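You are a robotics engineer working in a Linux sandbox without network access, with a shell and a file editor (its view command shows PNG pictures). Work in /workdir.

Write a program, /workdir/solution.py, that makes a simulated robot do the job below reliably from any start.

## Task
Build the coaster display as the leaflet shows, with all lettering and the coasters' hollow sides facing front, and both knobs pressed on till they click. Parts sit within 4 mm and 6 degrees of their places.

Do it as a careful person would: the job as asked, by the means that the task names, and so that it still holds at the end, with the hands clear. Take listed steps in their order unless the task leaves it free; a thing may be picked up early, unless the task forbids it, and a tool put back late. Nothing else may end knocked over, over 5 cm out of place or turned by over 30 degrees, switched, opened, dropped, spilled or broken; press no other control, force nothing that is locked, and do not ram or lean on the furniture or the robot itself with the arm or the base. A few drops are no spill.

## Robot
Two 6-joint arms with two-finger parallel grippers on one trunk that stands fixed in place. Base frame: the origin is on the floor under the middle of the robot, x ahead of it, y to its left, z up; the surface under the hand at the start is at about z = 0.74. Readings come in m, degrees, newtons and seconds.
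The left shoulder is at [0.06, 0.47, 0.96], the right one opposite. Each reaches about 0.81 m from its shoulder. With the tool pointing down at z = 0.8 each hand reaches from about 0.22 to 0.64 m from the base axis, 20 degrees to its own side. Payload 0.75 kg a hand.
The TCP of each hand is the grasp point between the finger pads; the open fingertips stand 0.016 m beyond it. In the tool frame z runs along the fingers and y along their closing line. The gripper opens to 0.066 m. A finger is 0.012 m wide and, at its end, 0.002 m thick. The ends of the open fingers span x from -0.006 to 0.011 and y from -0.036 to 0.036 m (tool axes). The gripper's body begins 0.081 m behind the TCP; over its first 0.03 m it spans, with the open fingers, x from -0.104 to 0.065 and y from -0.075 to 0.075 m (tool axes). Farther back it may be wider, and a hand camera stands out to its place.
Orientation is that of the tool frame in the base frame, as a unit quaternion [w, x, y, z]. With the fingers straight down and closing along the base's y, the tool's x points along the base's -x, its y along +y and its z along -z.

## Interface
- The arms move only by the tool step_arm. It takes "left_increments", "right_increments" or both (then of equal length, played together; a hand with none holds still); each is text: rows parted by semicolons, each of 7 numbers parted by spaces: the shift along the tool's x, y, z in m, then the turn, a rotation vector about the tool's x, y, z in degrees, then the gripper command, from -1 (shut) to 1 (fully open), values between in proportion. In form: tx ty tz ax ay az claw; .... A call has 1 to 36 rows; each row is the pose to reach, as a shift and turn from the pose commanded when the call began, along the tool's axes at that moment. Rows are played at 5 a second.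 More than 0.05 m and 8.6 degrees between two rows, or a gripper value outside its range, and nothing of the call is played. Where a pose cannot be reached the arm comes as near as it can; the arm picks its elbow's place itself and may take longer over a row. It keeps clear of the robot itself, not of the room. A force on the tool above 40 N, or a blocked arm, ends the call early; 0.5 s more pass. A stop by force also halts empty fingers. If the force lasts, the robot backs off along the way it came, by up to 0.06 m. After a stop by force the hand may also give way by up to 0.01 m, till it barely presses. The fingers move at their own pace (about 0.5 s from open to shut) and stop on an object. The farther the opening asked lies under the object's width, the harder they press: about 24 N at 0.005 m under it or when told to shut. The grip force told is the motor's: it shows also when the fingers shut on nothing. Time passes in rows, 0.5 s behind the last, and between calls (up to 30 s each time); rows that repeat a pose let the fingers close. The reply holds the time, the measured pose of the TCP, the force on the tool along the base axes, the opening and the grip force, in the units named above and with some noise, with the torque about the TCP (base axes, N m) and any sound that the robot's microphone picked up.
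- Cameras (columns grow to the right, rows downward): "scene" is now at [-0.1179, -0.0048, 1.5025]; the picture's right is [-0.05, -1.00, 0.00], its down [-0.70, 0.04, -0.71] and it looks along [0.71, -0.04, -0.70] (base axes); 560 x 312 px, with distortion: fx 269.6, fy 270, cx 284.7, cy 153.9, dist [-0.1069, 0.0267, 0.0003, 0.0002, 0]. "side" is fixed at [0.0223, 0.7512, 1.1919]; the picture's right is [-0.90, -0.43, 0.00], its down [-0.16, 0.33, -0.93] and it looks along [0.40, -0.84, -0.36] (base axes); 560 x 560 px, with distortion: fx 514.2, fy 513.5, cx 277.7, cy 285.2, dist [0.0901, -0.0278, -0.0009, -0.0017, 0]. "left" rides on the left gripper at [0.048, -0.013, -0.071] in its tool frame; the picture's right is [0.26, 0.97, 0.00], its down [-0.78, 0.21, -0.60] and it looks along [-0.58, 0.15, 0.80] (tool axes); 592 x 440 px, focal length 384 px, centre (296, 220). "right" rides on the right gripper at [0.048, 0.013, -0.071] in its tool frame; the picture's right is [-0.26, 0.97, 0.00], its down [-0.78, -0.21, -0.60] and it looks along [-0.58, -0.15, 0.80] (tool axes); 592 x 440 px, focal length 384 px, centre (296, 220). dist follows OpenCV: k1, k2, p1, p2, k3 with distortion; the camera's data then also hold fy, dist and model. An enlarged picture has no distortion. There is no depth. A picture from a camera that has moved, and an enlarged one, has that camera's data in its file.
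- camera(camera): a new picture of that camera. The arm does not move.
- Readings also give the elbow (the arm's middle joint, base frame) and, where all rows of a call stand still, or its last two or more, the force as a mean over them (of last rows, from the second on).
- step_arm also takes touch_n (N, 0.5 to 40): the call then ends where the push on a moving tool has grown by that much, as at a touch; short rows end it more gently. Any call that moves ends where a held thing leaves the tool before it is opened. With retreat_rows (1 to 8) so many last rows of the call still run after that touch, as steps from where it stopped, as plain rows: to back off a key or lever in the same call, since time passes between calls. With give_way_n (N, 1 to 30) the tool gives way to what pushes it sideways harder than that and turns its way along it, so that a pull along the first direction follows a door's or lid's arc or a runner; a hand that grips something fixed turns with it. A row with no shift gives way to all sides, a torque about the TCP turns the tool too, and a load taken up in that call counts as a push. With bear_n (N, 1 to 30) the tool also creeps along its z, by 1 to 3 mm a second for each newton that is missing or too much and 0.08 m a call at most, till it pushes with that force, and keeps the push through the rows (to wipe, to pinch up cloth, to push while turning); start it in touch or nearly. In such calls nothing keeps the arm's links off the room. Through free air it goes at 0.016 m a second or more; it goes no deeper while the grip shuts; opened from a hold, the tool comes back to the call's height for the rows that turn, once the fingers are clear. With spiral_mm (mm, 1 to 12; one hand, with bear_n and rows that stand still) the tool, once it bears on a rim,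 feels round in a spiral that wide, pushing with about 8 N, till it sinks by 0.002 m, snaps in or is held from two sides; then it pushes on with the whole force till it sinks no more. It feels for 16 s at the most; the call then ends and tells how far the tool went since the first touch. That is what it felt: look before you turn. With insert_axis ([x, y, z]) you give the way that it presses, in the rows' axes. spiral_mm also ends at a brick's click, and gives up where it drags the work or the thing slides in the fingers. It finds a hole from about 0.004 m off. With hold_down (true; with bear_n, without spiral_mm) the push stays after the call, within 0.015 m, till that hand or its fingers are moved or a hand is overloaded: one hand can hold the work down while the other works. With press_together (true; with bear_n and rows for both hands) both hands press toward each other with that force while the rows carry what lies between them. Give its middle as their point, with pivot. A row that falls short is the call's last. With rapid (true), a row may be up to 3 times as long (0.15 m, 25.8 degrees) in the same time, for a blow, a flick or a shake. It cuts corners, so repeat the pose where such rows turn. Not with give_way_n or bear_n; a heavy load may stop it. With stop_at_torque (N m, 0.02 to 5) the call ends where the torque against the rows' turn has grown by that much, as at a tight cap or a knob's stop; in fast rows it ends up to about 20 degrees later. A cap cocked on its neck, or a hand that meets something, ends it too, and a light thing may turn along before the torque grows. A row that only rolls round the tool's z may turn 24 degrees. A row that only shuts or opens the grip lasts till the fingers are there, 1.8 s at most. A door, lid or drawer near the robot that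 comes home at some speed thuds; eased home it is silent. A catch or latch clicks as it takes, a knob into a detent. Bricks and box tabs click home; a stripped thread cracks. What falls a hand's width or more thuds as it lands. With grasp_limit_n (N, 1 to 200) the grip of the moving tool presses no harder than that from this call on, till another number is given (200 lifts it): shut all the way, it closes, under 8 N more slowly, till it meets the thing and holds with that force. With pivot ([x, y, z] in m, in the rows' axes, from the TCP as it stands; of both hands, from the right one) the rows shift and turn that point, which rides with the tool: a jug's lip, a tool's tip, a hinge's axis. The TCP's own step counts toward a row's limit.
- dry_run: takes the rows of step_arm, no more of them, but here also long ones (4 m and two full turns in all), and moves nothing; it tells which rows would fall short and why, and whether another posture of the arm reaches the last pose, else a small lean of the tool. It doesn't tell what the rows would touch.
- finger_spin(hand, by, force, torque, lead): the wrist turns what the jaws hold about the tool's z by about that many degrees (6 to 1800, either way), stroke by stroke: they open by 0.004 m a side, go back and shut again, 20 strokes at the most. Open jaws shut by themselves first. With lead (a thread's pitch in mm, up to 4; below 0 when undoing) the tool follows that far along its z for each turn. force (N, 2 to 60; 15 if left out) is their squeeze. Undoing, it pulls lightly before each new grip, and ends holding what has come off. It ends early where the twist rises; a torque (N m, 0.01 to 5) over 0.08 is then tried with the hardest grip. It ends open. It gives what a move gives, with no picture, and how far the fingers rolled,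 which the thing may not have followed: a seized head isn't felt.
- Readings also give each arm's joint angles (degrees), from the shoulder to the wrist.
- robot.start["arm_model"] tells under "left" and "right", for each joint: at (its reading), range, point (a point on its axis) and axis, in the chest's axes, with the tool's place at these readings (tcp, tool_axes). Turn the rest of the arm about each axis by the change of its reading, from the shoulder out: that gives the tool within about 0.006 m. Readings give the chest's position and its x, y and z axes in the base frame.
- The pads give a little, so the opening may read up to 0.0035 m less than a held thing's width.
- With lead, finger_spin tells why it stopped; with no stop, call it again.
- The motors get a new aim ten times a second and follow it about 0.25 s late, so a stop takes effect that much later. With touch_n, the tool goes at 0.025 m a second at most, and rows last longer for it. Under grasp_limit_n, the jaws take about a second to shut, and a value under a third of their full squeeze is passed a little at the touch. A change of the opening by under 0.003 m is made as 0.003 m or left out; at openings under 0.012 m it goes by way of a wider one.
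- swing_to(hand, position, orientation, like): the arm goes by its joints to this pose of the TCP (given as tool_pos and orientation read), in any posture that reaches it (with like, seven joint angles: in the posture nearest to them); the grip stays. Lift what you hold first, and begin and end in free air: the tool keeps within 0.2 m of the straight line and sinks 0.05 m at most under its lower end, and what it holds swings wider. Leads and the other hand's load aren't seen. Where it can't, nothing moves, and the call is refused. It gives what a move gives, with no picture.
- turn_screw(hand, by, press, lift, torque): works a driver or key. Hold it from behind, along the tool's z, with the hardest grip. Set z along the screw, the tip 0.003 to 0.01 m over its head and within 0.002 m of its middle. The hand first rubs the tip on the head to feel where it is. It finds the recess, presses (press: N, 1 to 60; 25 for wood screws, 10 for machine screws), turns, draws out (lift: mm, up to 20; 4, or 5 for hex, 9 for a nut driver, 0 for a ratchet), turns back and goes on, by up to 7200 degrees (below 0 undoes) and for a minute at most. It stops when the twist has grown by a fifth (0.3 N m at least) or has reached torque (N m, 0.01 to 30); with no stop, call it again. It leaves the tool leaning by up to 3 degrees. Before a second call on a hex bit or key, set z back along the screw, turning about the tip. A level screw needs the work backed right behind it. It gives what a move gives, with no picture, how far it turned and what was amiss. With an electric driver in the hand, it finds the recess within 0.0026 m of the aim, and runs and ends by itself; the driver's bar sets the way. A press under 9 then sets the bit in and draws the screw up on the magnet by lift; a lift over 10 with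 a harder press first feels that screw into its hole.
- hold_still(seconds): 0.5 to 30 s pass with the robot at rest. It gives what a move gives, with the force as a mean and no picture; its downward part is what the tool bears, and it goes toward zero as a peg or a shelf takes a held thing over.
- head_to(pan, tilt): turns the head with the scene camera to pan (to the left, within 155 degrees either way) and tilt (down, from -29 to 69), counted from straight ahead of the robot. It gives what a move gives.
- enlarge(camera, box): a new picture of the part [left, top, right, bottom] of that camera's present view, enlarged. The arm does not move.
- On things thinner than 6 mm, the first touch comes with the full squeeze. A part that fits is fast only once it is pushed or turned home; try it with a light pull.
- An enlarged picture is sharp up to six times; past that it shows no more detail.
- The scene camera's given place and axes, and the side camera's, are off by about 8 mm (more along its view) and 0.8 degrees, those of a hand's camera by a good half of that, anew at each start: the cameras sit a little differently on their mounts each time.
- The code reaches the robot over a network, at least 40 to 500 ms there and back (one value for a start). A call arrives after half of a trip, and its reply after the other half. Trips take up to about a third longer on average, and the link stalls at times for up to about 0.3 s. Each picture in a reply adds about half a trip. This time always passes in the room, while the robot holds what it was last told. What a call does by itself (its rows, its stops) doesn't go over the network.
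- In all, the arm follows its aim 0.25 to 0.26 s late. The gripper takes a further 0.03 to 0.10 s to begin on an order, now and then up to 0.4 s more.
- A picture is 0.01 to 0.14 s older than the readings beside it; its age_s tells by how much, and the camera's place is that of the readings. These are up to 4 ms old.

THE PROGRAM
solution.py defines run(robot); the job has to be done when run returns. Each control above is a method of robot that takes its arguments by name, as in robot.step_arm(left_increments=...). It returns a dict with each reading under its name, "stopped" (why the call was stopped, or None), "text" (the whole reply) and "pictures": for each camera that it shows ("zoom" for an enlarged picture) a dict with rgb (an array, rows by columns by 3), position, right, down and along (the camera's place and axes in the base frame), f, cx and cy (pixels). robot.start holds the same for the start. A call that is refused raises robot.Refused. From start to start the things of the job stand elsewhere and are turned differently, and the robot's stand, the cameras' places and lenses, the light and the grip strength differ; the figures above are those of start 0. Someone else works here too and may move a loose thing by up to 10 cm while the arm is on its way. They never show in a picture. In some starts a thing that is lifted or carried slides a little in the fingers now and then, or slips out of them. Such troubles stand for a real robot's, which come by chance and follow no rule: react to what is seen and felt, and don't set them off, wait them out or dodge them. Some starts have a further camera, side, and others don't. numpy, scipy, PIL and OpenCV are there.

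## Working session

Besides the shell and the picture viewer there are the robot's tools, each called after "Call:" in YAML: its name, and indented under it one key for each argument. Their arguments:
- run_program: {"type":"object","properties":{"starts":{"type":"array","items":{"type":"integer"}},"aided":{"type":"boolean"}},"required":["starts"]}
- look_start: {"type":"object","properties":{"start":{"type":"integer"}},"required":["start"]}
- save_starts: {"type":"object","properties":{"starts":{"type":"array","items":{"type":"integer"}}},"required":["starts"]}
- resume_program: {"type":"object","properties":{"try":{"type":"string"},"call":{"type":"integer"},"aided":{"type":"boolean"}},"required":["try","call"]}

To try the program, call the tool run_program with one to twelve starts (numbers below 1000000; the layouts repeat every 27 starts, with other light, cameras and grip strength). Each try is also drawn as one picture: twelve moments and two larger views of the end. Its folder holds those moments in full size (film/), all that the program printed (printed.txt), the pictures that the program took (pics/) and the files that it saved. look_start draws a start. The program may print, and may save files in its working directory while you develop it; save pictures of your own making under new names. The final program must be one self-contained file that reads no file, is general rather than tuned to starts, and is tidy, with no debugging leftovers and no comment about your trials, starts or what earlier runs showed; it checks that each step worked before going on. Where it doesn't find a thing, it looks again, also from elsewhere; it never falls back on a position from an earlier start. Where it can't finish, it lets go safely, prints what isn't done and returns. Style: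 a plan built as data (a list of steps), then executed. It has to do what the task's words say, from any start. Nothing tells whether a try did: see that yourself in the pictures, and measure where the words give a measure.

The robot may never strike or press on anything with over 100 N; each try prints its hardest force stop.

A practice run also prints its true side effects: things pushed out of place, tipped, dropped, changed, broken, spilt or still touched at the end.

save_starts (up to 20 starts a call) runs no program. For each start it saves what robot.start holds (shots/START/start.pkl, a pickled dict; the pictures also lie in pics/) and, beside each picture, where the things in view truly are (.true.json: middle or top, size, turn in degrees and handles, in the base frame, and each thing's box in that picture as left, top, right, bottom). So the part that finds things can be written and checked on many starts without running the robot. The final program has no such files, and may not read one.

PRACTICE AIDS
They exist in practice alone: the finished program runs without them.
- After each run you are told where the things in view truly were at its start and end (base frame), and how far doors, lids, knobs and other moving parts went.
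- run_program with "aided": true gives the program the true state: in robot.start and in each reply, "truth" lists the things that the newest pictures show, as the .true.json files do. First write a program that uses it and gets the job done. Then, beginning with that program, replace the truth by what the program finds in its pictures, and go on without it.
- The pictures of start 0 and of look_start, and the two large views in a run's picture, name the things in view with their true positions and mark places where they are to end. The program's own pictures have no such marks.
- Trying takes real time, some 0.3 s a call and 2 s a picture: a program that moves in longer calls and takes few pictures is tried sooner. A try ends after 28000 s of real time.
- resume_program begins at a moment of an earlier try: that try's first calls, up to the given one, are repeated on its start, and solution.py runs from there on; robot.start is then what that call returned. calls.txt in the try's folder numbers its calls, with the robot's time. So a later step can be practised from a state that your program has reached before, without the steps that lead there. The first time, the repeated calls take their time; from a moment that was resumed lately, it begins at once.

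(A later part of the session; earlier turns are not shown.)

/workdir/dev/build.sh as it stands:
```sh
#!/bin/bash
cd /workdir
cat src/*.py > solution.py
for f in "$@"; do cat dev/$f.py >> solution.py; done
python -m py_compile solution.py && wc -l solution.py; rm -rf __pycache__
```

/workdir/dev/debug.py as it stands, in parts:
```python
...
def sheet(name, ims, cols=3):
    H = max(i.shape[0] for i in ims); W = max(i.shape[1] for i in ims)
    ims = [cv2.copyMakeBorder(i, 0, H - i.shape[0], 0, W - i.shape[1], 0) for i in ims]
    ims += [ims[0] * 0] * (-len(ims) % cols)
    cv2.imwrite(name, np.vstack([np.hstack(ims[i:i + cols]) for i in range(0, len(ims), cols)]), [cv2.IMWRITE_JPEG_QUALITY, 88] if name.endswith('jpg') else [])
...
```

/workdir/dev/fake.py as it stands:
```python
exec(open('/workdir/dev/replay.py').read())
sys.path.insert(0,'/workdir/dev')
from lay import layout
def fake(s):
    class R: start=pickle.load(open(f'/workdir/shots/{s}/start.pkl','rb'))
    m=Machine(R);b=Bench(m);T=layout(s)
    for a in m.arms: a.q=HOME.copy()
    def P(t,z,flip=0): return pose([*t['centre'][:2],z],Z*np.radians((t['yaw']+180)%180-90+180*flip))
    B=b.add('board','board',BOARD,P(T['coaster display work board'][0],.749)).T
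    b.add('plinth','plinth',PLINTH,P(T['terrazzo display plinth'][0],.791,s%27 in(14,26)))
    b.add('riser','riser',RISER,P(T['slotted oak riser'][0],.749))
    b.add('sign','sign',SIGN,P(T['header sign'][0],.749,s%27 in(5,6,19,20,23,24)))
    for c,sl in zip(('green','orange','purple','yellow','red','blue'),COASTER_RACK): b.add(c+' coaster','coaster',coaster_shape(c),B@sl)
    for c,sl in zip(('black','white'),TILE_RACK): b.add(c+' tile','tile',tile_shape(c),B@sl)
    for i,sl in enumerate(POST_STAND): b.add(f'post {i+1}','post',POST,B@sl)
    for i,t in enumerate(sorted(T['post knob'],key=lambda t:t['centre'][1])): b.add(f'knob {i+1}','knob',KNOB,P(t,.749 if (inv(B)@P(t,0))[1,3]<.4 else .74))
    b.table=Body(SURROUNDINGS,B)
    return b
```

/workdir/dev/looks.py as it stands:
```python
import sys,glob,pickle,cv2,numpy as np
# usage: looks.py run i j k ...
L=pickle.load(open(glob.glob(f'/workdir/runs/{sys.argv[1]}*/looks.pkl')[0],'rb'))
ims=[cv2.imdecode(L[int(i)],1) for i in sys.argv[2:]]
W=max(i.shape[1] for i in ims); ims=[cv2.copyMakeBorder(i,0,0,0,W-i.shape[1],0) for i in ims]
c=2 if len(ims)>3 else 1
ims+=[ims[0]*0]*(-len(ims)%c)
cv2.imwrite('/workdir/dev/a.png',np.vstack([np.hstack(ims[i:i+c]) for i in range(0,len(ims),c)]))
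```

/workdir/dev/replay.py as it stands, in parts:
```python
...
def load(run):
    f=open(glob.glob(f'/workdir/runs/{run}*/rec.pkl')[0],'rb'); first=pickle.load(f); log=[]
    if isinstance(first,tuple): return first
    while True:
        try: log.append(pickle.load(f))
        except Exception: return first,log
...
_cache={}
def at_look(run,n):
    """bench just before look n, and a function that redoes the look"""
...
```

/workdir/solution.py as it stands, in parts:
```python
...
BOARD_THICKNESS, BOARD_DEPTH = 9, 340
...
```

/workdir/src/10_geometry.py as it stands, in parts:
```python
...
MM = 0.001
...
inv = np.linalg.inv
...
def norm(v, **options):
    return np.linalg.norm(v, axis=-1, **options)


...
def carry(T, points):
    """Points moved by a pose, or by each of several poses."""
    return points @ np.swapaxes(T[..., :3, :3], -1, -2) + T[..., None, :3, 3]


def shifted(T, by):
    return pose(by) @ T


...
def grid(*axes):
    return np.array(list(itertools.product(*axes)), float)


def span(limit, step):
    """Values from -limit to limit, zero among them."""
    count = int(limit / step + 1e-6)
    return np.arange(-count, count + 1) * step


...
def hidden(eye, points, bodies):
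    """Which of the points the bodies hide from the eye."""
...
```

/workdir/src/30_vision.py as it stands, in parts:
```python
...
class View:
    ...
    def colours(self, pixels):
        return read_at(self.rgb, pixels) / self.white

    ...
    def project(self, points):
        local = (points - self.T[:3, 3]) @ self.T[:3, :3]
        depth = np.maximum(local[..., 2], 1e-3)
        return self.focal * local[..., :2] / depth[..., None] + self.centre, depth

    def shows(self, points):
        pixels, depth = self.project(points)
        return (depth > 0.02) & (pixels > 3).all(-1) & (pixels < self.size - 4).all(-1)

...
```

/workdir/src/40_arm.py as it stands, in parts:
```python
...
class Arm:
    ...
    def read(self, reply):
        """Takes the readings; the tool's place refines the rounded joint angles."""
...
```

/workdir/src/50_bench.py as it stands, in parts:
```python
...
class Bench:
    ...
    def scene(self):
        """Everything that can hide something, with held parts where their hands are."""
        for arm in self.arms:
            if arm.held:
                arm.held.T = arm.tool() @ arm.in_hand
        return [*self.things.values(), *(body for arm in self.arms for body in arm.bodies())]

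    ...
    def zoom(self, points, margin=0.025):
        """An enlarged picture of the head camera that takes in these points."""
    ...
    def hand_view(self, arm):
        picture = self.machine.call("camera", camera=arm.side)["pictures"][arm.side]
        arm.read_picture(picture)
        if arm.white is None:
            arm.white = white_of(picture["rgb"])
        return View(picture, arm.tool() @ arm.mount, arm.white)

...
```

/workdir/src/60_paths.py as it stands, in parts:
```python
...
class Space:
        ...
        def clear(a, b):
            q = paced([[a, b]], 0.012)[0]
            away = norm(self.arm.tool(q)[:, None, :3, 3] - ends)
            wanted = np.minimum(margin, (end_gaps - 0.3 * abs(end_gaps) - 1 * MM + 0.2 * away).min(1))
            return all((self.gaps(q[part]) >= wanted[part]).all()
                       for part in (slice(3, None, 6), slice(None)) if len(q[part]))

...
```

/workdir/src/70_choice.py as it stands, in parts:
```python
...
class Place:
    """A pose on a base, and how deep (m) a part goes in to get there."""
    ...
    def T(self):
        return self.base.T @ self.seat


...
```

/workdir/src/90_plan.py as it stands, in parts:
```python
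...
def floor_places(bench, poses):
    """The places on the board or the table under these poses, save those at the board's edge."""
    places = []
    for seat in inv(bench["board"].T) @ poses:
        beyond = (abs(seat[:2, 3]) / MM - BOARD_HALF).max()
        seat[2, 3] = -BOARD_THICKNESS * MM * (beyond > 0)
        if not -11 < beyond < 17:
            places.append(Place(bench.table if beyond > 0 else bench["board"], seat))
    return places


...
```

```bash
cd /workdir; python - <<'E'
def sub(f,a,b,n=1):
    s=open(f).read(); assert a in s,(f,a); open(f,'w').write(s.replace(a,b,n))
f='src/90_plan.py'
sub(f,'''    for seat in inv(bench["board"].T) @ poses:
        beyond = (abs(seat[:2, 3]) / MM - BOARD_HALF).max()
        seat[2, 3] = -BOARD_THICKNESS * MM * (beyond > 0)
        if not -11 < beyond < 17:
            places.append(Place(bench.table if beyond > 0 else bench["board"], seat))
''','''    for T in poses:
        beyond = (abs(inv(bench["board"].T) @ T)[:2, 3] / MM - BOARD_HALF).max()
        base, height = (bench.table, -BOARD_THICKNESS * MM) if beyond > 0 else (bench["board"], 0)
        if not -11 < beyond < 17:
            places.append(Place(base, inv(base.T) @ shifted(T, Z * (base.T[2, 3] + height - T[2, 3]))))
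''')
E
dev/build.sh debug t3; python dev/feas.py 14 26; for s in 65 63 60 72; do grep -h "inspect" runs/026_start$s/log.txt | awk '{printf "%s%s:%s/%s ", $2,($3 ~ /^[12]$/ ? $3 : ""), $(($3 ~ /^[a-z]|^[12]$/)?4:3), $(($3 ~ /^[a-z]|^[12]$/)?5:4)}'; echo; done; grep -h inspect runs/026_start66/log.txt
```

```text
2035 solution.py
14: riser r 0.1, sign r 0.1, pin40, pin20, knob1 l 3.6, knob2 l 0.8
26: riser r 0.3, sign r 0.2, pin40, pin30, white l 2.5, knob1 l 6.6, knob1 r 2.3, knob2 l 0.8
riser:42/62 post1:80/86 post2:48/49 black:47/47 white:57/58 purple:73/74 blue:89/91 green:85/88 yellow:122/123 orange:86/122 red:113/117 sign:463/488 knob1:27/29 knob2:27/31 
riser:44/61 post1:84/89 post2:51/51 black:43/45 white:56/57 purple:69/69 blue:86/91 green:81/82 yellow:110/111 orange:88/124 red:114/114 sign:472/492 knob1:30/30 knob2:31/31 
riser:48/63 post1:50/52 post2:59/63 black:50/50 white:55/63 purple:87/88 blue:93/96 green:68/71 yellow:126/126 orange:90/127 red:110/110 sign:464/492 knob1:32/32 knob2:27/31 
riser:46/61 post1:47/52 post2:50/53 black:48/48 white:61/62 purple:87/88 blue:94/98 green:67/72 yellow:122/122 orange:92/126 red:108/110 sign:462/490 knob1:32/32 knob2:28/31 
  inspect riser 34 51 [  -1.01   -0.66    0.01   -0.     -0.   -179.69]
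  inspect post 1 50 52 [ -0.75  -0.01   0.35   0.04   0.07 -50.08]
  inspect post 2 53 53 [ -0.3    0.16   0.08  -0.     0.04 -70.08]
  inspect black tile 50 50 [-0.49 -0.37  0.1   0.01  0.05  0.5 ]
  inspect white tile 57 61 [-0.55 -0.52  0.06  0.03  0.36  0.06]
  inspect purple coaster 84 85 [ 0.47 -2.16 -0.68 35.   -0.09 -0.3 ]
  inspect blue coaster 92 96 [-0.77 -0.12 -0.49 10.   -0.4  -0.05]
  inspect green coaster 70 75 [-1.2   1.96 -0.28  0.   -0.56  0.04]
  inspect yellow coaster 114 114 [-0.48  0.87  0.11 25.   -0.26 -0.21]
  inspect orange coaster 92 133 [-0.86  2.85 -0.06 -0.   -0.2  -0.35]
  inspect red coaster 110 111 [-0.58  2.64 -0.12 -0.   -0.06  0.  ]
  inspect sign 452 487 [-0.74  0.37  0.01 -0.    0.   -0.12]
  inspect knob 1 31 31 [ -0.45   0.23   0.    -0.35   0.56 165.  ]
  inspect knob 2 28 31 [ -0.12  -0.12   0.02   0.31   0.69 -30.  ]
```

Call:
run_program:
  starts: [74,80,67,69,71,79,77,56,61]
  aided: true

```text
start 74: the program ran to its end; ended at 1576 s after 936 calls; force stops 0; side effects: none; picture: runs/027_start74/film.png
truly, at the start (base frame, m): terrazzo display plinth middle [0.505, 0.013, 0.777], turned -90.0 degrees; slotted oak riser middle [0.38, 0.012, 0.771], turned -90.0 degrees; purple display coaster middle [0.394, -0.308, 0.8], turned -90.0 degrees; blue display coaster middle [0.556, -0.291, 0.8], turned -90.0 degrees; green display coaster middle [0.286, -0.309, 0.8], turned -90.0 degrees; yellow display coaster middle [0.448, -0.292, 0.8], turned -90.0 degrees; orange display coaster middle [0.34, -0.292, 0.8], turned -90.0 degrees; red display coaster middle [0.502, -0.307, 0.8], turned -90.0 degrees; sign post middle [0.533, 0.353, 0.852], turned -90.0 degrees; sign post middle [0.533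, 0.283, 0.852], turned -90.0 degrees; header sign middle [0.311, 0.001, 0.769], turned 89.0 degrees; black price tile middle [0.353, 0.317, 0.774], turned -90.0 degrees; white price tile middle [0.293, 0.317, 0.774], turned -90.0 degrees; post knob middle [0.453, 0.408, 0.762], turned -139.0 degrees; post knob middle [0.463, 0.255, 0.762], turned 27.0 degrees; coaster display work board middle [0.42, 0.012, 0.753], turned -90.0 degrees
truly, at the end (base frame, m): terrazzo display plinth middle [0.391, 0.017, 0.777], turned -88.0 degrees; slotted oak riser middle [0.428, 0.019, 0.813], turned -89.0 degrees; purple display coaster middle [0.427, 0.127, 0.868], turned -89.0 degrees; blue display coaster middle [0.428, 0.022, 0.868], turned -89.0 degrees; green display coaster middle [0.431, -0.085, 0.868], turned -89.0 degrees; yellow display coaster middle [0.377, 0.123, 0.823], turned -88.0 degrees; orange display coaster middle [0.38, 0.014, 0.823], turned -88.0 degrees; red display coaster middle [0.383, -0.086, 0.823], turned -88.0 degrees; sign post middle [0.423, 0.198, 0.871], turned 113.0 degrees; sign post middle [0.434, -0.161, 0.871], turned -150.0 degrees; header sign middle [0.428, 0.019, 0.943], turned -88.0 degrees; black price tile middle [0.342, 0.069, 0.8], turned -88.0 degrees; white price tile middle [0.345, -0.037, 0.8], turned -88.0 degrees; post knob middle [0.423, 0.198, 0.977], turned -11.0 degrees; post knob middle [0.434, -0.161, 0.977], turned -122.0 degrees
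Trouble: the knob 2 is not where it was. 872 | BUILT

start 80: the program ran to its end; ended at 1520 s after 979 calls; force stops 0; side effects: cd knob1 on the floor; picture: runs/027_start80/film.png
truly, at the start (base frame, m): terrazzo display plinth middle [0.574, -0.046, 0.777], turned 88.0 degrees; slotted oak riser middle [0.462, -0.131, 0.771], turned 93.0 degrees; purple display coaster middle [0.488, -0.376, 0.8], turned -89.0 degrees; blue display coaster middle [0.65, -0.356, 0.8], turned -89.0 degrees; green display coaster middle [0.38, -0.379, 0.8], turned -89.0 degrees; yellow display coaster middle [0.542, -0.359, 0.8], turned -89.0 degrees; orange display coaster middle [0.434, -0.361, 0.8], turned -89.0 degrees; red display coaster middle [0.596, -0.373, 0.8], turned -89.0 degrees; sign post middle [0.614, 0.288, 0.852], turned -89.0 degrees; sign post middle [0.615, 0.218, 0.852], turned -89.0 degrees; header sign middle [0.387, -0.058, 0.769], turned -89.0 degrees; black price tile middle [0.434, 0.248, 0.774], turned -89.0 degrees; white price tile middle [0.374, 0.247, 0.774], turned -89.0 degrees; post knob middle [0.531, 0.332, 0.762], turned 139.0 degrees; post knob middle [0.533, 0.225, 0.762], turned -35.0 degrees; coaster display work board middle [0.507, -0.055, 0.753], turned -89.0 degrees
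truly, at the end (base frame, m): terrazzo display plinth middle [0.416, -0.026, 0.777], turned 90.0 degrees; slotted oak riser middle [0.379, -0.026, 0.813], turned 90.0 degrees; purple display coaster middle [0.38, -0.134, 0.868], turned 90.0 degrees; blue display coaster middle [0.379, -0.025, 0.868], turned 90.0 degrees; green display coaster middle [0.38, 0.082, 0.868], turned 90.0 degrees; yellow display coaster middle [0.429, -0.131, 0.823], turned 90.0 degrees; orange display coaster middle [0.428, -0.023, 0.823], turned 90.0 degrees; red display coaster middle [0.428, 0.083, 0.823], turned 90.0 degrees; sign post middle [0.379, 0.154, 0.871], turned -123.0 degrees; sign post middle [0.379, -0.206, 0.871], turned -162.0 degrees; header sign middle [0.38, -0.026, 0.943], turned 90.0 degrees; black price tile middle [0.464, -0.078, 0.8], turned 90.0 degrees; white price tile middle [0.464, 0.027, 0.8], turned 90.0 degrees; post knob middle [0.531, 0.333, 0.762], turned 139.0 degrees; post knob middle [0.623, 0.083, 0.013], turned 83.0 degrees
Trouble: the knob 1 has been moved. 827 | Trouble: the knob 1 has been moved. 858 | Trouble: the knob 1 did not stay in its place. 915 | Trouble: the knob 1 is nowhere to be seen. 963 | UNDONE mount ('knob 1', 'knob 2')

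start 67: the program ran to its end; ended at 1602 s after 1098 calls; force stops 0; side effects: none; picture: runs/027_start67/film.png
truly, at the start (base frame, m): terrazzo display plinth middle [0.527, -0.026, 0.777], turned -90.0 degrees; slotted oak riser middle [0.402, -0.025, 0.771], turned -90.0 degrees; purple display coaster middle [0.413, -0.345, 0.8], turned -90.0 degrees; blue display coaster middle [0.576, -0.33, 0.8], turned -90.0 degrees; green display coaster middle [0.305, -0.345, 0.8], turned -90.0 degrees; yellow display coaster middle [0.468, -0.329, 0.8], turned -90.0 degrees; orange display coaster middle [0.36, -0.329, 0.8], turned -90.0 degrees; red display coaster middle [0.521, -0.346, 0.8], turned -90.0 degrees; sign post middle [0.559, 0.314, 0.852], turned -90.0 degrees; sign post middle [0.559, 0.244, 0.852], turned -90.0 degrees; header sign middle [0.322, -0.025, 0.769], turned -90.0 degrees; black price tile middle [0.379, 0.28, 0.774], turned -90.0 degrees; white price tile middle [0.319, 0.28, 0.774], turned -90.0 degrees; post knob middle [0.457, 0.37, 0.762], turned -103.0 degrees; post knob middle [0.459, 0.204, 0.762], turned -167.0 degrees; coaster display work board middle [0.442, -0.025, 0.753], turned -90.0 degrees
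truly, at the end (base frame, m): terrazzo display plinth middle [0.375, -0.008, 0.777], turned -83.0 degrees; slotted oak riser middle [0.411, -0.004, 0.813], turned -83.0 degrees; purple display coaster middle [0.399, 0.1, 0.868], turned -83.0 degrees; blue display coaster middle [0.411, -0.001, 0.868], turned -83.0 degrees; green display coaster middle [0.424, -0.11, 0.868], turned -83.0 degrees; yellow display coaster middle [0.351, 0.093, 0.823], turned -83.0 degrees; orange display coaster middle [0.363, -0.007, 0.823], turned -83.0 degrees; red display coaster middle [0.376, -0.112, 0.823], turned -83.0 degrees; sign post middle [0.391, 0.175, 0.871], turned -176.0 degrees; sign post middle [0.433, -0.183, 0.871], turned -139.0 degrees; header sign middle [0.411, -0.004, 0.943], turned -83.0 degrees; black price tile middle [0.321, 0.039, 0.8], turned -84.0 degrees; white price tile middle [0.334, -0.067, 0.8], turned -83.0 degrees; post knob middle [0.39, 0.175, 0.977], turned -50.0 degrees; post knob middle [0.432, -0.183, 0.977], turned -10.0 degrees
Trouble: the move was stopped: stopped in row 13 (left hand): the held thing left the tool | Trouble: the knob 1 is not where it was. 190 | Trouble: the knob 1 has been moved. 941 | BUILT

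start 69: the program ran to its end; ended at 2024 s after 1243 calls; force stops 0; side effects: none; picture: runs/027_start69/film.png
truly, at the start (base frame, m): terrazzo display plinth middle [0.49, -0.026, 0.777], turned -89.0 degrees; slotted oak riser middle [0.365, -0.028, 0.771], turned -89.0 degrees; purple display coaster middle [0.384, -0.348, 0.8], turned -89.0 degrees; blue display coaster middle [0.545, -0.329, 0.8], turned -89.0 degrees; green display coaster middle [0.276, -0.349, 0.8], turned -89.0 degrees; yellow display coaster middle [0.437, -0.331, 0.8], turned -89.0 degrees; orange display coaster middle [0.329, -0.333, 0.8], turned -89.0 degrees; red display coaster middle [0.492, -0.346, 0.8], turned -89.0 degrees; sign post middle [0.515, 0.315, 0.852], turned -89.0 degrees; sign post middle [0.516, 0.245, 0.852], turned -89.0 degrees; header sign middle [0.285, -0.029, 0.769], turned -89.0 degrees; black price tile middle [0.335, 0.277, 0.774], turned -89.0 degrees; white price tile middle [0.275, 0.276, 0.774], turned -89.0 degrees; post knob middle [0.412, 0.288, 0.762], turned -62.0 degrees; post knob middle [0.426, 0.243, 0.762], turned -89.0 degrees; coaster display work board middle [0.405, -0.027, 0.753], turned -89.0 degrees
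truly, at the end (base frame, m): terrazzo display plinth middle [0.372, -0.009, 0.777], turned -82.0 degrees; slotted oak riser middle [0.409, -0.003, 0.813], turned -82.0 degrees; purple display coaster middle [0.394, 0.104, 0.868], turned -82.0 degrees; blue display coaster middle [0.409, -0.006, 0.868], turned -82.0 degrees; green display coaster middle [0.424, -0.111, 0.868], turned -82.0 degrees; yellow display coaster middle [0.346, 0.092, 0.823], turned -82.0 degrees; orange display coaster middle [0.36, -0.008, 0.823], turned -82.0 degrees; red display coaster middle [0.375, -0.114, 0.823], turned -82.0 degrees; sign post middle [0.383, 0.175, 0.871], turned 147.0 degrees; sign post middle [0.434, -0.181, 0.871], turned -139.0 degrees; header sign middle [0.409, -0.003, 0.943], turned -82.0 degrees; black price tile middle [0.317, 0.037, 0.8], turned -82.0 degrees; white price tile middle [0.332, -0.068, 0.8], turned -82.0 degrees; post knob middle [0.383, 0.175, 0.977], turned -63.0 degrees; post knob middle [0.434, -0.181, 0.977], turned 157.0 degrees
Trouble: the red coaster does not go in. 871 | BUILT

start 71: the program ran to its end; ended at 1764 s after 1000 calls; force stops 0; side effects: none; picture: runs/027_start71/film.png
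truly, at the start (base frame, m): terrazzo display plinth middle [0.544, -0.055, 0.777], turned -89.0 degrees; slotted oak riser middle [0.419, -0.057, 0.771], turned -89.0 degrees; purple display coaster middle [0.437, -0.377, 0.8], turned -89.0 degrees; blue display coaster middle [0.598, -0.358, 0.8], turned -89.0 degrees; green display coaster middle [0.329, -0.378, 0.8], turned -89.0 degrees; yellow display coaster middle [0.49, -0.36, 0.8], turned -89.0 degrees; orange display coaster middle [0.382, -0.362, 0.8], turned -89.0 degrees; red display coaster middle [0.545, -0.375, 0.8], turned -89.0 degrees; sign post middle [0.569, 0.285, 0.852], turned -89.0 degrees; sign post middle [0.57, 0.215, 0.852], turned -89.0 degrees; header sign middle [0.339, -0.058, 0.769], turned -89.0 degrees; black price tile middle [0.389, 0.248, 0.774], turned -89.0 degrees; white price tile middle [0.329, 0.247, 0.774], turned -89.0 degrees; post knob middle [0.478, 0.263, 0.762], turned -138.0 degrees; post knob middle [0.48, 0.214, 0.762], turned -89.0 degrees; coaster display work board middle [0.459, -0.056, 0.753], turned -89.0 degrees
truly, at the end (base frame, m): terrazzo display plinth middle [0.382, -0.027, 0.777], turned -87.0 degrees; slotted oak riser middle [0.419, -0.024, 0.813], turned -87.0 degrees; purple display coaster middle [0.413, 0.084, 0.868], turned -87.0 degrees; blue display coaster middle [0.419, -0.022, 0.868], turned -87.0 degrees; green display coaster middle [0.425, -0.129, 0.868], turned -87.0 degrees; yellow display coaster middle [0.364, 0.076, 0.823], turned -87.0 degrees; orange display coaster middle [0.37, -0.025, 0.823], turned -87.0 degrees; red display coaster middle [0.376, -0.135, 0.823], turned -87.0 degrees; sign post middle [0.409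, 0.155, 0.871], turned 143.0 degrees; sign post middle [0.429, -0.205, 0.871], turned 33.0 degrees; header sign middle [0.419, -0.025, 0.943], turned -87.0 degrees; black price tile middle [0.331, 0.023, 0.8], turned -86.0 degrees; white price tile middle [0.337, -0.083, 0.8], turned -87.0 degrees; post knob middle [0.409, 0.155, 0.977], turned 96.0 degrees; post knob middle [0.429, -0.205, 0.977], turned 43.0 degrees
Trouble: the riser is not where it was. 230 | BUILT

start 79: the program ran to its end; ended at 1616 s after 1016 calls; force stops 0; side effects: none; picture: runs/027_start79/film.png
truly, at the start (base frame, m): terrazzo display plinth middle [0.497, 0.001, 0.777], turned -90.0 degrees; slotted oak riser middle [0.39, 0.045, 0.771], turned 87.0 degrees; purple display coaster middle [0.386, -0.319, 0.8], turned -90.0 degrees; blue display coaster middle [0.548, -0.303, 0.8], turned -90.0 degrees; green display coaster middle [0.278, -0.32, 0.8], turned -90.0 degrees; yellow display coaster middle [0.44, -0.303, 0.8], turned -90.0 degrees; orange display coaster middle [0.332, -0.303, 0.8], turned -90.0 degrees; red display coaster middle [0.494, -0.319, 0.8], turned -90.0 degrees; sign post middle [0.526, 0.341, 0.852], turned -90.0 degrees; sign post middle [0.526, 0.271, 0.852], turned -90.0 degrees; header sign middle [0.314, 0.011, 0.769], turned -89.0 degrees; black price tile middle [0.346, 0.306, 0.774], turned -90.0 degrees; white price tile middle [0.286, 0.305, 0.774], turned -90.0 degrees; post knob middle [0.438, 0.391, 0.762], turned 31.0 degrees; post knob middle [0.436, 0.271, 0.762], turned -90.0 degrees; coaster display work board middle [0.412, 0.001, 0.753], turned -90.0 degrees
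truly, at the end (base frame, m): terrazzo display plinth middle [0.372, 0.002, 0.777], turned -89.0 degrees; slotted oak riser middle [0.409, 0.002, 0.813], turned -89.0 degrees; purple display coaster middle [0.408, 0.105, 0.868], turned -89.0 degrees; blue display coaster middle [0.41, 0.002, 0.868], turned -89.0 degrees; green display coaster middle [0.412, -0.104, 0.868], turned -89.0 degrees; yellow display coaster middle [0.358, 0.105, 0.823], turned -89.0 degrees; orange display coaster middle [0.36, 0.004, 0.823], turned -89.0 degrees; red display coaster middle [0.362, -0.103, 0.823], turned -89.0 degrees; sign post middle [0.406, 0.182, 0.871], turned 162.0 degrees; sign post middle [0.412, -0.178, 0.871], turned 167.0 degrees; header sign middle [0.41, 0.002, 0.943], turned -89.0 degrees; black price tile middle [0.323, 0.053, 0.8], turned -89.0 degrees; white price tile middle [0.325, -0.053, 0.8], turned -89.0 degrees; post knob middle [0.406, 0.182, 0.977], turned -79.0 degrees; post knob middle [0.413, -0.178, 0.977], turned 66.0 degrees
Trouble: the riser is not where it was. 73 | BUILT

start 77: the program ran to its end; ended at 1468 s after 973 calls; force stops 0; side effects: none; picture: runs/027_start77/film.png
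truly, at the start (base frame, m): terrazzo display plinth middle [0.491, -0.026, 0.777], turned -90.0 degrees; slotted oak riser middle [0.366, -0.025, 0.771], turned -90.0 degrees; purple display coaster middle [0.377, -0.345, 0.8], turned -90.0 degrees; blue display coaster middle [0.539, -0.33, 0.8], turned -90.0 degrees; green display coaster middle [0.269, -0.344, 0.8], turned -90.0 degrees; yellow display coaster middle [0.431, -0.329, 0.8], turned -90.0 degrees; orange display coaster middle [0.323, -0.328, 0.8], turned -90.0 degrees; red display coaster middle [0.485, -0.346, 0.8], turned -90.0 degrees; sign post middle [0.524, 0.314, 0.852], turned -90.0 degrees; sign post middle [0.524, 0.244, 0.852], turned -90.0 degrees; header sign middle [0.285, -0.011, 0.769], turned 80.0 degrees; black price tile middle [0.344, 0.28, 0.774], turned -90.0 degrees; white price tile middle [0.284, 0.281, 0.774], turned -90.0 degrees; post knob middle [0.427, 0.297, 0.762], turned 93.0 degrees; post knob middle [0.414, 0.237, 0.762], turned 17.0 degrees; coaster display work board middle [0.406, -0.025, 0.753], turned -90.0 degrees
truly, at the end (base frame, m): terrazzo display plinth middle [0.378, -0.007, 0.777], turned -83.0 degrees; slotted oak riser middle [0.415, -0.002, 0.813], turned -83.0 degrees; purple display coaster middle [0.403, 0.105, 0.868], turned -83.0 degrees; blue display coaster middle [0.416, 0.001, 0.868], turned -83.0 degrees; green display coaster middle [0.428, -0.107, 0.868], turned -83.0 degrees; yellow display coaster middle [0.354, 0.095, 0.823], turned -83.0 degrees; orange display coaster middle [0.366, -0.005, 0.823], turned -83.0 degrees; red display coaster middle [0.378, -0.111, 0.823], turned -83.0 degrees; sign post middle [0.394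, 0.177, 0.871], turned -113.0 degrees; sign post middle [0.436, -0.181, 0.871], turned -143.0 degrees; header sign middle [0.415, -0.002, 0.943], turned -83.0 degrees; black price tile middle [0.325, 0.04, 0.8], turned -83.0 degrees; white price tile middle [0.337, -0.065, 0.8], turned -84.0 degrees; post knob middle [0.394, 0.176, 0.977], turned 71.0 degrees; post knob middle [0.436, -0.181, 0.977], turned 160.0 degrees
BUILT

start 56: the program ran to its end; ended at 1434 s after 860 calls; force stops 0; side effects: none; picture: runs/027_start56/film.png
truly, at the start (base frame, m): terrazzo display plinth middle [0.501, 0.001, 0.777], turned -89.0 degrees; slotted oak riser middle [0.376, -0.001, 0.771], turned -89.0 degrees; purple display coaster middle [0.394, -0.321, 0.8], turned -89.0 degrees; blue display coaster middle [0.556, -0.302, 0.8], turned -89.0 degrees; green display coaster middle [0.286, -0.323, 0.8], turned -89.0 degrees; yellow display coaster middle [0.448, -0.304, 0.8], turned -89.0 degrees; orange display coaster middle [0.34, -0.306, 0.8], turned -89.0 degrees; red display coaster middle [0.502, -0.319, 0.8], turned -89.0 degrees; sign post middle [0.525, 0.341, 0.852], turned -89.0 degrees; sign post middle [0.526, 0.271, 0.852], turned -89.0 degrees; header sign middle [0.296, -0.002, 0.769], turned -89.0 degrees; black price tile middle [0.346, 0.303, 0.774], turned -89.0 degrees; white price tile middle [0.286, 0.302, 0.774], turned -89.0 degrees; post knob middle [0.435, 0.34, 0.762], turned -89.0 degrees; post knob middle [0.418, 0.241, 0.762], turned -166.0 degrees; coaster display work board middle [0.416, -0.001, 0.753], turned -89.0 degrees
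truly, at the end (base frame, m): terrazzo display plinth middle [0.37, 0.006, 0.777], turned -87.0 degrees; slotted oak riser middle [0.408, 0.008, 0.813], turned -87.0 degrees; purple display coaster middle [0.403, 0.111, 0.868], turned -88.0 degrees; blue display coaster middle [0.408, 0.006, 0.868], turned -87.0 degrees; green display coaster middle [0.413, -0.096, 0.868], turned -87.0 degrees; yellow display coaster middle [0.353, 0.113, 0.823], turned -87.0 degrees; orange display coaster middle [0.359, 0.002, 0.823], turned -87.0 degrees; red display coaster middle [0.364, -0.099, 0.823], turned -88.0 degrees; sign post middle [0.398, 0.187, 0.871], turned 173.0 degrees; sign post middle [0.416, -0.172, 0.871], turned 169.0 degrees; header sign middle [0.427, -0.479, 0.75], turned 2.0 degrees; black price tile middle [0.32, 0.056, 0.8], turned -87.0 degrees; white price tile middle [0.325, -0.05, 0.8], turned -87.0 degrees; post knob middle [0.434, 0.34, 0.762], turned -89.0 degrees; post knob middle [0.417, 0.241, 0.762], turned -166.0 degrees
Trouble: the move was stopped: stopped in row 7 (right hand): the held thing left the tool | Trouble: the right arm cannot reach that far. 755 | Trouble: the right arm cannot reach that far. 757 | Trouble: the right arm cannot reach that far. 759 | Trouble: the right arm cannot reach that far. 761 | Trouble: the right hand did not close on the sign. 777 | Trouble: the right hand did not close on the sign. 810 | Trouble: the right hand did not close on the sign. 843 | UNDONE mount ('sign',)

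start 61: the program ran to its end; ended at 1607 s after 887 calls; force stops 0; side effects: none; picture: runs/027_start61/film.png
truly, at the start (base frame, m): terrazzo display plinth middle [0.503, -0.013, 0.777], turned -89.0 degrees; slotted oak riser middle [0.378, -0.014, 0.771], turned -89.0 degrees; purple display coaster middle [0.394, -0.334, 0.8], turned -89.0 degrees; blue display coaster middle [0.556, -0.316, 0.8], turned -89.0 degrees; green display coaster middle [0.286, -0.335, 0.8], turned -89.0 degrees; yellow display coaster middle [0.448, -0.317, 0.8], turned -89.0 degrees; orange display coaster middle [0.34, -0.318, 0.8], turned -89.0 degrees; red display coaster middle [0.502, -0.333, 0.8], turned -89.0 degrees; sign post middle [0.529, 0.327, 0.852], turned -89.0 degrees; sign post middle [0.53, 0.257, 0.852], turned -89.0 degrees; header sign middle [0.298, -0.015, 0.769], turned -89.0 degrees; black price tile middle [0.35, 0.291, 0.774], turned -89.0 degrees; white price tile middle [0.29, 0.29, 0.774], turned -89.0 degrees; post knob middle [0.4, 0.43, 0.753], turned -165.0 degrees; post knob middle [0.44, 0.257, 0.762], turned -89.0 degrees; coaster display work board middle [0.418, -0.014, 0.753], turned -89.0 degrees
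truly, at the end (base frame, m): terrazzo display plinth middle [0.368, -0.006, 0.777], turned -87.0 degrees; slotted oak riser middle [0.405, -0.004, 0.813], turned -87.0 degrees; purple display coaster middle [0.4, 0.105, 0.868], turned -87.0 degrees; blue display coaster middle [0.405, -0.003, 0.868], turned -87.0 degrees; green display coaster middle [0.41, -0.107, 0.868], turned -87.0 degrees; yellow display coaster middle [0.351, 0.102, 0.823], turned -87.0 degrees; orange display coaster middle [0.356, -0.004, 0.823], turned -87.0 degrees; red display coaster middle [0.361, -0.11, 0.823], turned -87.0 degrees; sign post middle [0.396, 0.175, 0.871], turned 104.0 degrees; sign post middle [0.413, -0.184, 0.871], turned -159.0 degrees; header sign middle [0.405, -0.004, 0.943], turned -87.0 degrees; black price tile middle [0.318, 0.044, 0.8], turned -87.0 degrees; white price tile middle [0.323, -0.062, 0.8], turned -87.0 degrees; post knob middle [0.396, 0.175, 0.977], turned 102.0 degrees; post knob middle [0.414, -0.184, 0.977], turned 157.0 degrees
BUILT
```

```bash
cd /workdir; cat > dev/slip.py <<'E'
exec(open('/workdir/dev/replay.py').read())
for run in sys.argv[1:]:
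    s,log=load(run)
    lines=open(glob.glob(f'/workdir/runs/{run}*/log.txt')[0]).read().split('\n')
    for i,(n,k,r) in enumerate(log):
        if 'left the tool' in (r.get('stopped') or ''):
            side='left' if 'left hand' in r['stopped'] else 'right'
            j=max(j for j in range(i) if log[j][0]=='step_arm' and log[j][2][side+'_grasp_force']<5)
            a={ (x['name'],m):x for m,x in enumerate(log[j][2].get('truth') or [])}
            print(run,i,'gripped at call',j+1,log[j+1][2][side+'_tool_pos'],log[j+1][2]['t'],'lost at',r[side+'_tool_pos'],r['t'],[l for l in r['text'].split('\n') if 'heard' in l.lower()])
            P=np.array(log[j+1][2][side+'_tool_pos'])
            for m in (j,i,i+1,min(i+8,len(log)-1)):
                T=log[m][2].get('truth') or []
                if T: x=min(T,key=lambda x:norm((np.array(x['centre'])-P)[:2])); print('   ',m,{k:v for k,v in x.items() if k not in('boxes','box','handles')})
E
python dev/slip.py 027_start67 027_start56; grep -B4 -A3 "Trouble: the move" runs/027_start56/log.txt | cut -c1-160
```

```text
   look 83 sign 1.00 part [-0.07  0.47  0.   -0.    0.    0.  ] arm [-0.43 -1.47  0.22]
   follow sign 0.91 0.91 [ 0. -0.  0.  0.  0. -0.]
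  grip 0.0195 [ 0.05  0.28 -0.03  0.06 -0.05 -0.1 ]
   look 84 sign 0.99 part [ 0.51  0.38  1.36 -0.36  0.17  0.21] arm [-0.13  0.01  1.67]
Trouble: the move was stopped: stopped in row 7 (right hand): the held thing left the tool; the commanded pose is now the measured one. 753
Trouble: the right arm cannot reach that far. 755
Trouble: the right arm cannot reach that far. 757
Trouble: the right arm cannot reach that far. 759Traceback (most recent call last):
  File "/workdir/dev/slip.py", line 10, in <module>
    print(run,i,'gripped at call',j+1,log[j+1][2][side+'_tool_pos'],log[j+1][2]['t'],'lost at',r[side+'_tool_pos'],r['t'],[l for l in r['text'].split('\n') if 'heard' in l.lower()])
                                      ~~~~~~~~~~~^^^^^^^^^^^^^^^^^^
KeyError: 'left_tool_pos'
```

```bash
cd /workdir; sed -n '/^knob 1/,$p' runs/027_start80/log.txt | grep -v "follow \(board\|riser\|sign\|plinth\)" | cut -c1-140 | head -50
```

```text
knob 1 left 9.67 812
   follow knob 1 0.87 0.46 [ 0.  0. -0.  0.  0.  0.]
   look 95 knob 1 0.99 part [ 0.38  0.27  0.    0.    0.   -0.05] arm [0.3  0.45 0.93]
   follow knob 1 0.00 0.32 [-5.18 10.17  0.    0.    0.    0.  ]
Trouble: the knob 1 has been moved. 827
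   follow knob 1 0.32 0.44 [  4.69 -10.15   0.     0.     0.     0.  ]
   follow knob 2 0.98 0.96 [0. 0. 0. 0. 0. 0.]
   follow knob 1 0.99 0.49 [ 0.  0.  0.  0.  0. -0.]
knob 1 left 10.48 844
   follow knob 1 1.00 0.50 [ 0.  0.  0.  0.  0. -0.]
   look 96 knob 1 0.99 part [-0.01  0.16 -0.   -0.    0.   -0.09] arm [-0.19 -0.05  0.45]
   follow knob 1 0.00 0.52 [-1.15 11.54  0.    0.   -0.    0.  ]
Trouble: the knob 1 has been moved. 858
   follow knob 1 0.34 0.46 [  1.15 -11.54  -0.     0.     0.    -0.  ]
   follow knob 2 0.97 0.97 [ 0.  0. -0.  0.  0. -0.]
   follow knob 1 1.00 0.49 [ 0. -0.  0.  0.  0.  0.]
knob 1 left 10.80 875
   follow knob 1 0.62 0.36 [-0.14 11.51  0.    0.    0.    0.  ]
   look 97 knob 1 0.99 part [ 0.3   0.23 -0.   -0.    0.   -0.02] arm [0.13 0.61 0.36]
   follow knob 1 0.00 0.00 [-126.26 -118.62   -0.      0.     -0.      0.  ]
  grip 0.0238 [-0.28 -0.11  0.22  0.01  0.06 -0.03]
   look 98 knob 1 0.99 part [ 0.13  0.57 -0.62  0.11 -0.04 -0.02] arm [-0.08  0.43 -0.04]
   look 99 knob 1 0.84 part [ 0.06 -0.73  0.18  0.    0.01 -0.16] arm [0.6  0.44 0.17]
   look 100 knob 1 0.97 part [ 0.47 -0.07 -0.01 -0.05  0.05 -0.12] arm [-0.21  0.42 -0.12]
   entry [-1.52  0.05  2.79 -0.15  0.09 -0.23] [-0.1  0.6  1.1]
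   0 [-3.1   0.18  0.89 -0.09  0.49 -0.21] [-0.6 -0.2  1. ]
   -3 [-2.67  0.03 -0.64 -0.18  0.42 -0.  ] [-1.2  3.5  3.6]
   -6 [-2.67 -0.06 -0.62 -0.19  0.38  0.01] [-1.5  2.9  6.5]
   look 101 knob 1 0.95 part [ 0.61 -0.15  0.02 -0.01  0.01 -0.03] arm [-0.21  0.59 -0.02]
   seen [-2.07 -0.21 -0.61 -0.2   0.4  -0.02] [-1.5  2.9  6.5]
   look 102 knob 1 0.00 part [ 0.  0.  0. -0. -0.  0.] arm [-0.27  0.73  0.48]
  left 0.0 [ 0.  0.  0. -0. -0.  0.]
Trouble: the knob 1 did not stay in its place. 915
   follow knob 1 0.00 0.24 [-18.4   60.6   -0.04  -0.01  -0.08   0.  ]
   follow knob 2 0.97 0.98 [ 0.04  1.5   0.    0.    0.   -0.  ]
   follow knob 1 0.00 0.24 [-18.25  60.65  -0.04  -0.01  -0.08  -0.  ]
   follow knob 1 0.00 0.25 [-307.78   15.61   -0.46   -0.01   -0.08   -0.  ]
   follow knob 1 0.00 0.16 [ 82.08 -71.52   0.14  -0.01  -0.08  -0.  ]
   follow knob 1 0.00 0.15 [ 74.32 -66.96   0.12  -0.01  -0.08  -0.  ]
   follow knob 1 0.00 0.17 [ 69.61 -67.08   0.12  -0.01  -0.08  -0.  ]
   follow knob 1 0.00 0.11 [-591.35   23.67   -0.88   -0.01   -0.08   -0.  ]
   follow knob 1 0.00 0.03 [-591.11  118.68   -0.89   -0.01   -0.08   -0.  ]
   follow knob 1 0.00 0.15 [-485.34   72.66   -0.73   -0.01   -0.08   -0.  ]
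   follow knob 1 0.00 0.13 [-127.28 -128.92   -0.16   -0.01   -0.08   -0.  ]
   follow knob 1 0.00 0.12 [-173.05  -48.01   -0.24   -0.01   -0.08   -0.  ]
   follow knob 1 0.00 0.00 [-112.56  -41.85   -0.16   -0.01   -0.08   -0.  ]
   follow knob 1 0.00 0.10 [ 124.6  -388.67    0.26   -0.01   -0.08   -0.  ]
   follow knob 1 0.00 0.10 [ 169.69 -273.65    0.31   -0.01   -0.08   -0.  ]
   follow knob 1 0.00 0.00 [  24.4  -104.55    0.06   -0.01   -0.08   -0.  ]
Trouble: the knob 1 is nowhere to be seen. 963
```

```bash
cd /workdir; sed -i "s/gripped at call',j+1,log\[j+1\]\[2\]\[side+'_tool_pos'\],log\[j+1\]\[2\]\['t'\]/gripped at call',j+1,log[j][2][side+'_tool_pos'],log[j][2]['t']/; s/P=np.array(log\[j+1\]/P=np.array(log[j]/" dev/slip.py; python dev/slip.py 027_start67 027_start56 | cut -c1-260; python - <<'E'
import sys; sys.argv=['x']
exec(open('/workdir/dev/replay.py').read())
s,log=load('027_start80')
for j in range(900,918):
    n,k,r=log[j]; t=[x for x in r.get('truth') or [] if 'knob' in x['name']]
    print(j,n,r.get('t'),r.get('left_opening'),r.get('left_tool_pos'),[(x['centre']) for x in t][-1:],[l for l in r['text'].split('\n') if 'heard' in l.lower()])
E
python dev/looks.py 027_start80 100 101 102
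```

```text
027_start67 128 gripped at call 126 [0.3221, -0.0203, 0.7815] 227.2 lost at [0.3218, -0.0206, 0.8248] 232.6 []
    125 {'name': 'header sign', 'centre': [0.322, -0.025, 0.769], 'size': [0.388, 0.02, 0.04], 'yaw': -90.0, 'tilt': 0, 'foot_top_z': [0.749, 0.789]}
    128 {'name': 'header sign', 'centre': [0.32, -0.022, 0.769], 'size': [0.388, 0.02, 0.04], 'yaw': -91.0, 'tilt': 0, 'foot_top_z': [0.749, 0.789]}
    129 {'name': 'header sign', 'centre': [0.32, -0.022, 0.769], 'size': [0.388, 0.02, 0.04], 'yaw': -91.0, 'tilt': 0, 'foot_top_z': [0.749, 0.789]}
    136 {'name': 'header sign', 'centre': [0.32, -0.022, 0.769], 'size': [0.388, 0.02, 0.04], 'yaw': -91.0, 'tilt': 0, 'foot_top_z': [0.749, 0.789]}
027_start56 752 gripped at call 747 [0.4327, -0.5061, 0.7768] 1279.0 lost at [0.4375, -0.4708, 0.9977] 1289.3 ['heard: thud']
    746 {'name': 'header sign', 'centre': [0.433, -0.506, 0.76], 'size': [0.388, 0.02, 0.04], 'yaw': 1.0, 'tilt': 0, 'foot_top_z': [0.74, 0.78]}
    752 {'name': 'header sign', 'centre': [0.427, -0.479, 0.751], 'size': [0.388, 0.02, 0.04], 'yaw': 2.0, 'tilt': 90, 'foot_top_z': [0.74, 0.762]}
    753 {'name': 'header sign', 'centre': [0.427, -0.479, 0.75], 'size': [0.388, 0.02, 0.04], 'yaw': 2.0, 'tilt': 90, 'foot_top_z': [0.74, 0.76]}
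    760 {'name': 'header sign', 'centre': [0.427, -0.479, 0.75], 'size': [0.388, 0.02, 0.04], 'yaw': 2.0, 'tilt': 90, 'foot_top_z': [0.74, 0.76]}
900 step_arm 1376.6 0.0238 [0.2996, 0.0837, 0.7718] [[0.296, 0.08, 0.762]] []
901 camera None None None [[0.296, 0.08, 0.762]] []
902 enlarge None None None [[0.296, 0.08, 0.762]] []
903 step_arm 1378.7 0.0238 [0.3002, 0.082, 0.7704] [[0.296, 0.079, 0.761]] []
904 step_arm 1380.1 0.0238 [0.3001, 0.0816, 0.7667] [[0.296, 0.078, 0.757]] []
905 step_arm 1381.6 0.0238 [0.3007, 0.0803, 0.7648] [[0.297, 0.077, 0.755]] []
906 step_arm 1383.0 0.0238 [0.3006, 0.0807, 0.7633] [[0.297, 0.077, 0.753]] []
907 step_arm 1384.5 0.0238 [0.3007, 0.0807, 0.7633] [[0.297, 0.077, 0.753]] []
908 camera None None None [[0.297, 0.077, 0.753]] []
909 enlarge None None None [[0.297, 0.077, 0.753]] []
910 step_arm 1386.8 0.0238 [0.3012, 0.0807, 0.7633] [[0.298, 0.077, 0.753]] []
911 step_arm 1388.4 0.0428 [0.3007, 0.0805, 0.7632] [[0.626, 0.083, 0.016]] ['heard: thud']
912 step_arm 1390.5 0.0428 [0.2955, 0.0756, 0.8012] [[0.623, 0.083, 0.013]] []
913 camera None None None [[0.623, 0.083, 0.013]] []
914 enlarge None None None [[0.623, 0.083, 0.013]] []
915 step_arm 1392.6 0.0428 [0.2956, 0.075, 0.8017] [[0.623, 0.083, 0.013]] []
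916 step_arm 1394.2 0.0568 [0.2952, 0.0748, 0.8017] [[0.623, 0.083, 0.013]] []
917 step_arm 1396.4 0.0568 [0.2919, 0.0703, 0.8459] [[0.623, 0.083, 0.013]] []
```

View /workdir/dev/a.png

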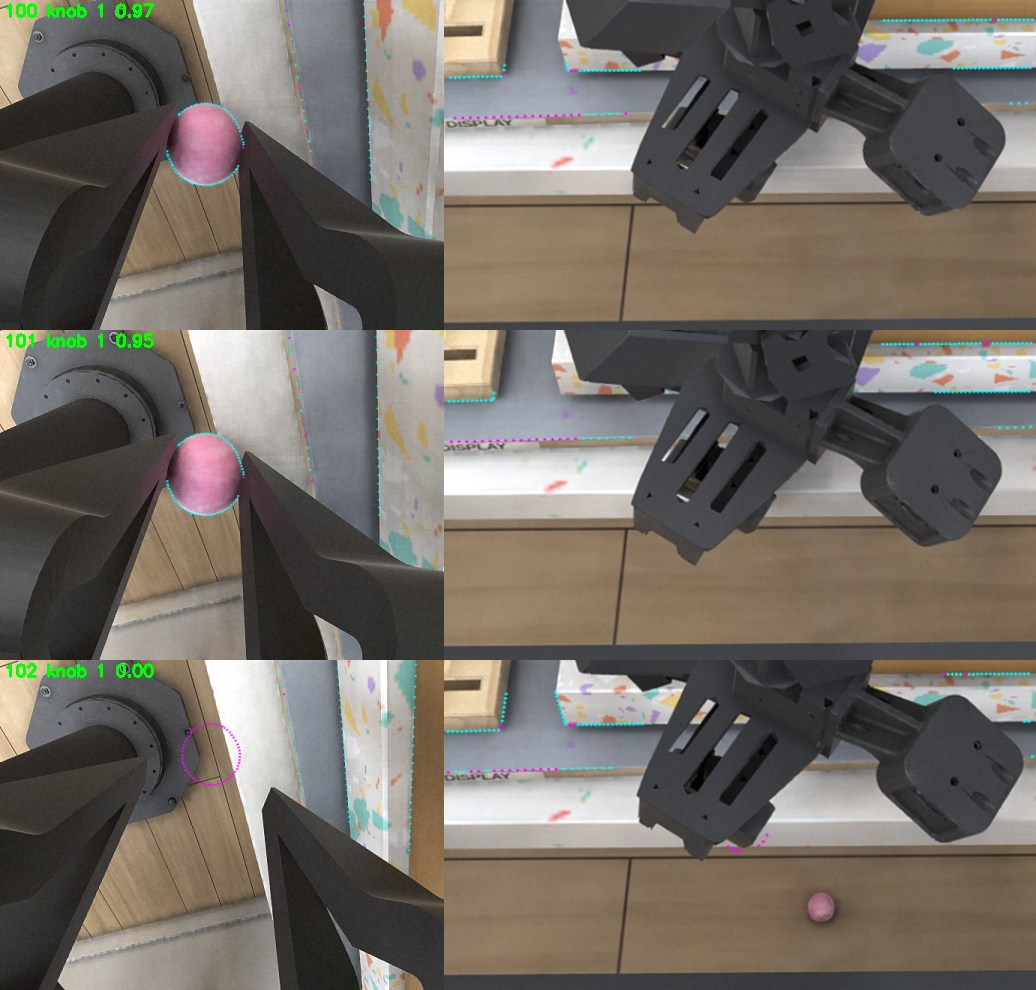

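```bash
cd /workdir; cat > dev/x.py <<'E'
exec(open('/workdir/dev/replay.py').read())
ims=[]
for run in ('027_start56','027_start69','026_start60','026_start72','025_start64','027_start80'):
    b,arm,part,a,k=at_look(run,0); _cache.clear()
    views=[b.hand_view(arm)]; views.append(b.zoom(part.points)); out=[]
    r=b['riser']
    for name,face in (('top',grid(span(14,1),span(150,2),[45])),('near',grid([-20*np.sign(r.T[0,0])],span(150,2),np.arange(8,38)))):
        face=carry(r.T,face*MM)
        for v in views:
            seen=face[v.shows(face)&~hidden(v.T[:3,3],face,b.scene())]
            if len(seen)>200:
                l=v.colours(v.project(seen)[0][None])[0].min(1); d,li=np.percentile(l,(15,90)); out.append('%s %d %.2f'%(name,len(seen),li/d))
    print(run,out); ims.append(views[1].rgb[...,::-1])
sheet('/workdir/dev/a.png',ims[:4],2)
E
python dev/x.py
```

```text
027_start56 ['top 2613 3.67', 'top 3834 4.04', 'near 4530 1.43']
027_start69 ['top 2726 4.19', 'top 3826 4.00', 'near 4530 1.45']
026_start60 ['top 2758 3.50', 'top 3790 3.86', 'near 4308 1.83']
026_start72 ['top 2606 4.00', 'top 3944 4.25', 'near 4530 1.48']
025_start64 ['top 2629 4.00', 'top 3969 4.65', 'near 4530 1.85']
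027_start80 ['top 2623 3.33', 'top 4069 3.12', 'near 4530 1.80']
```

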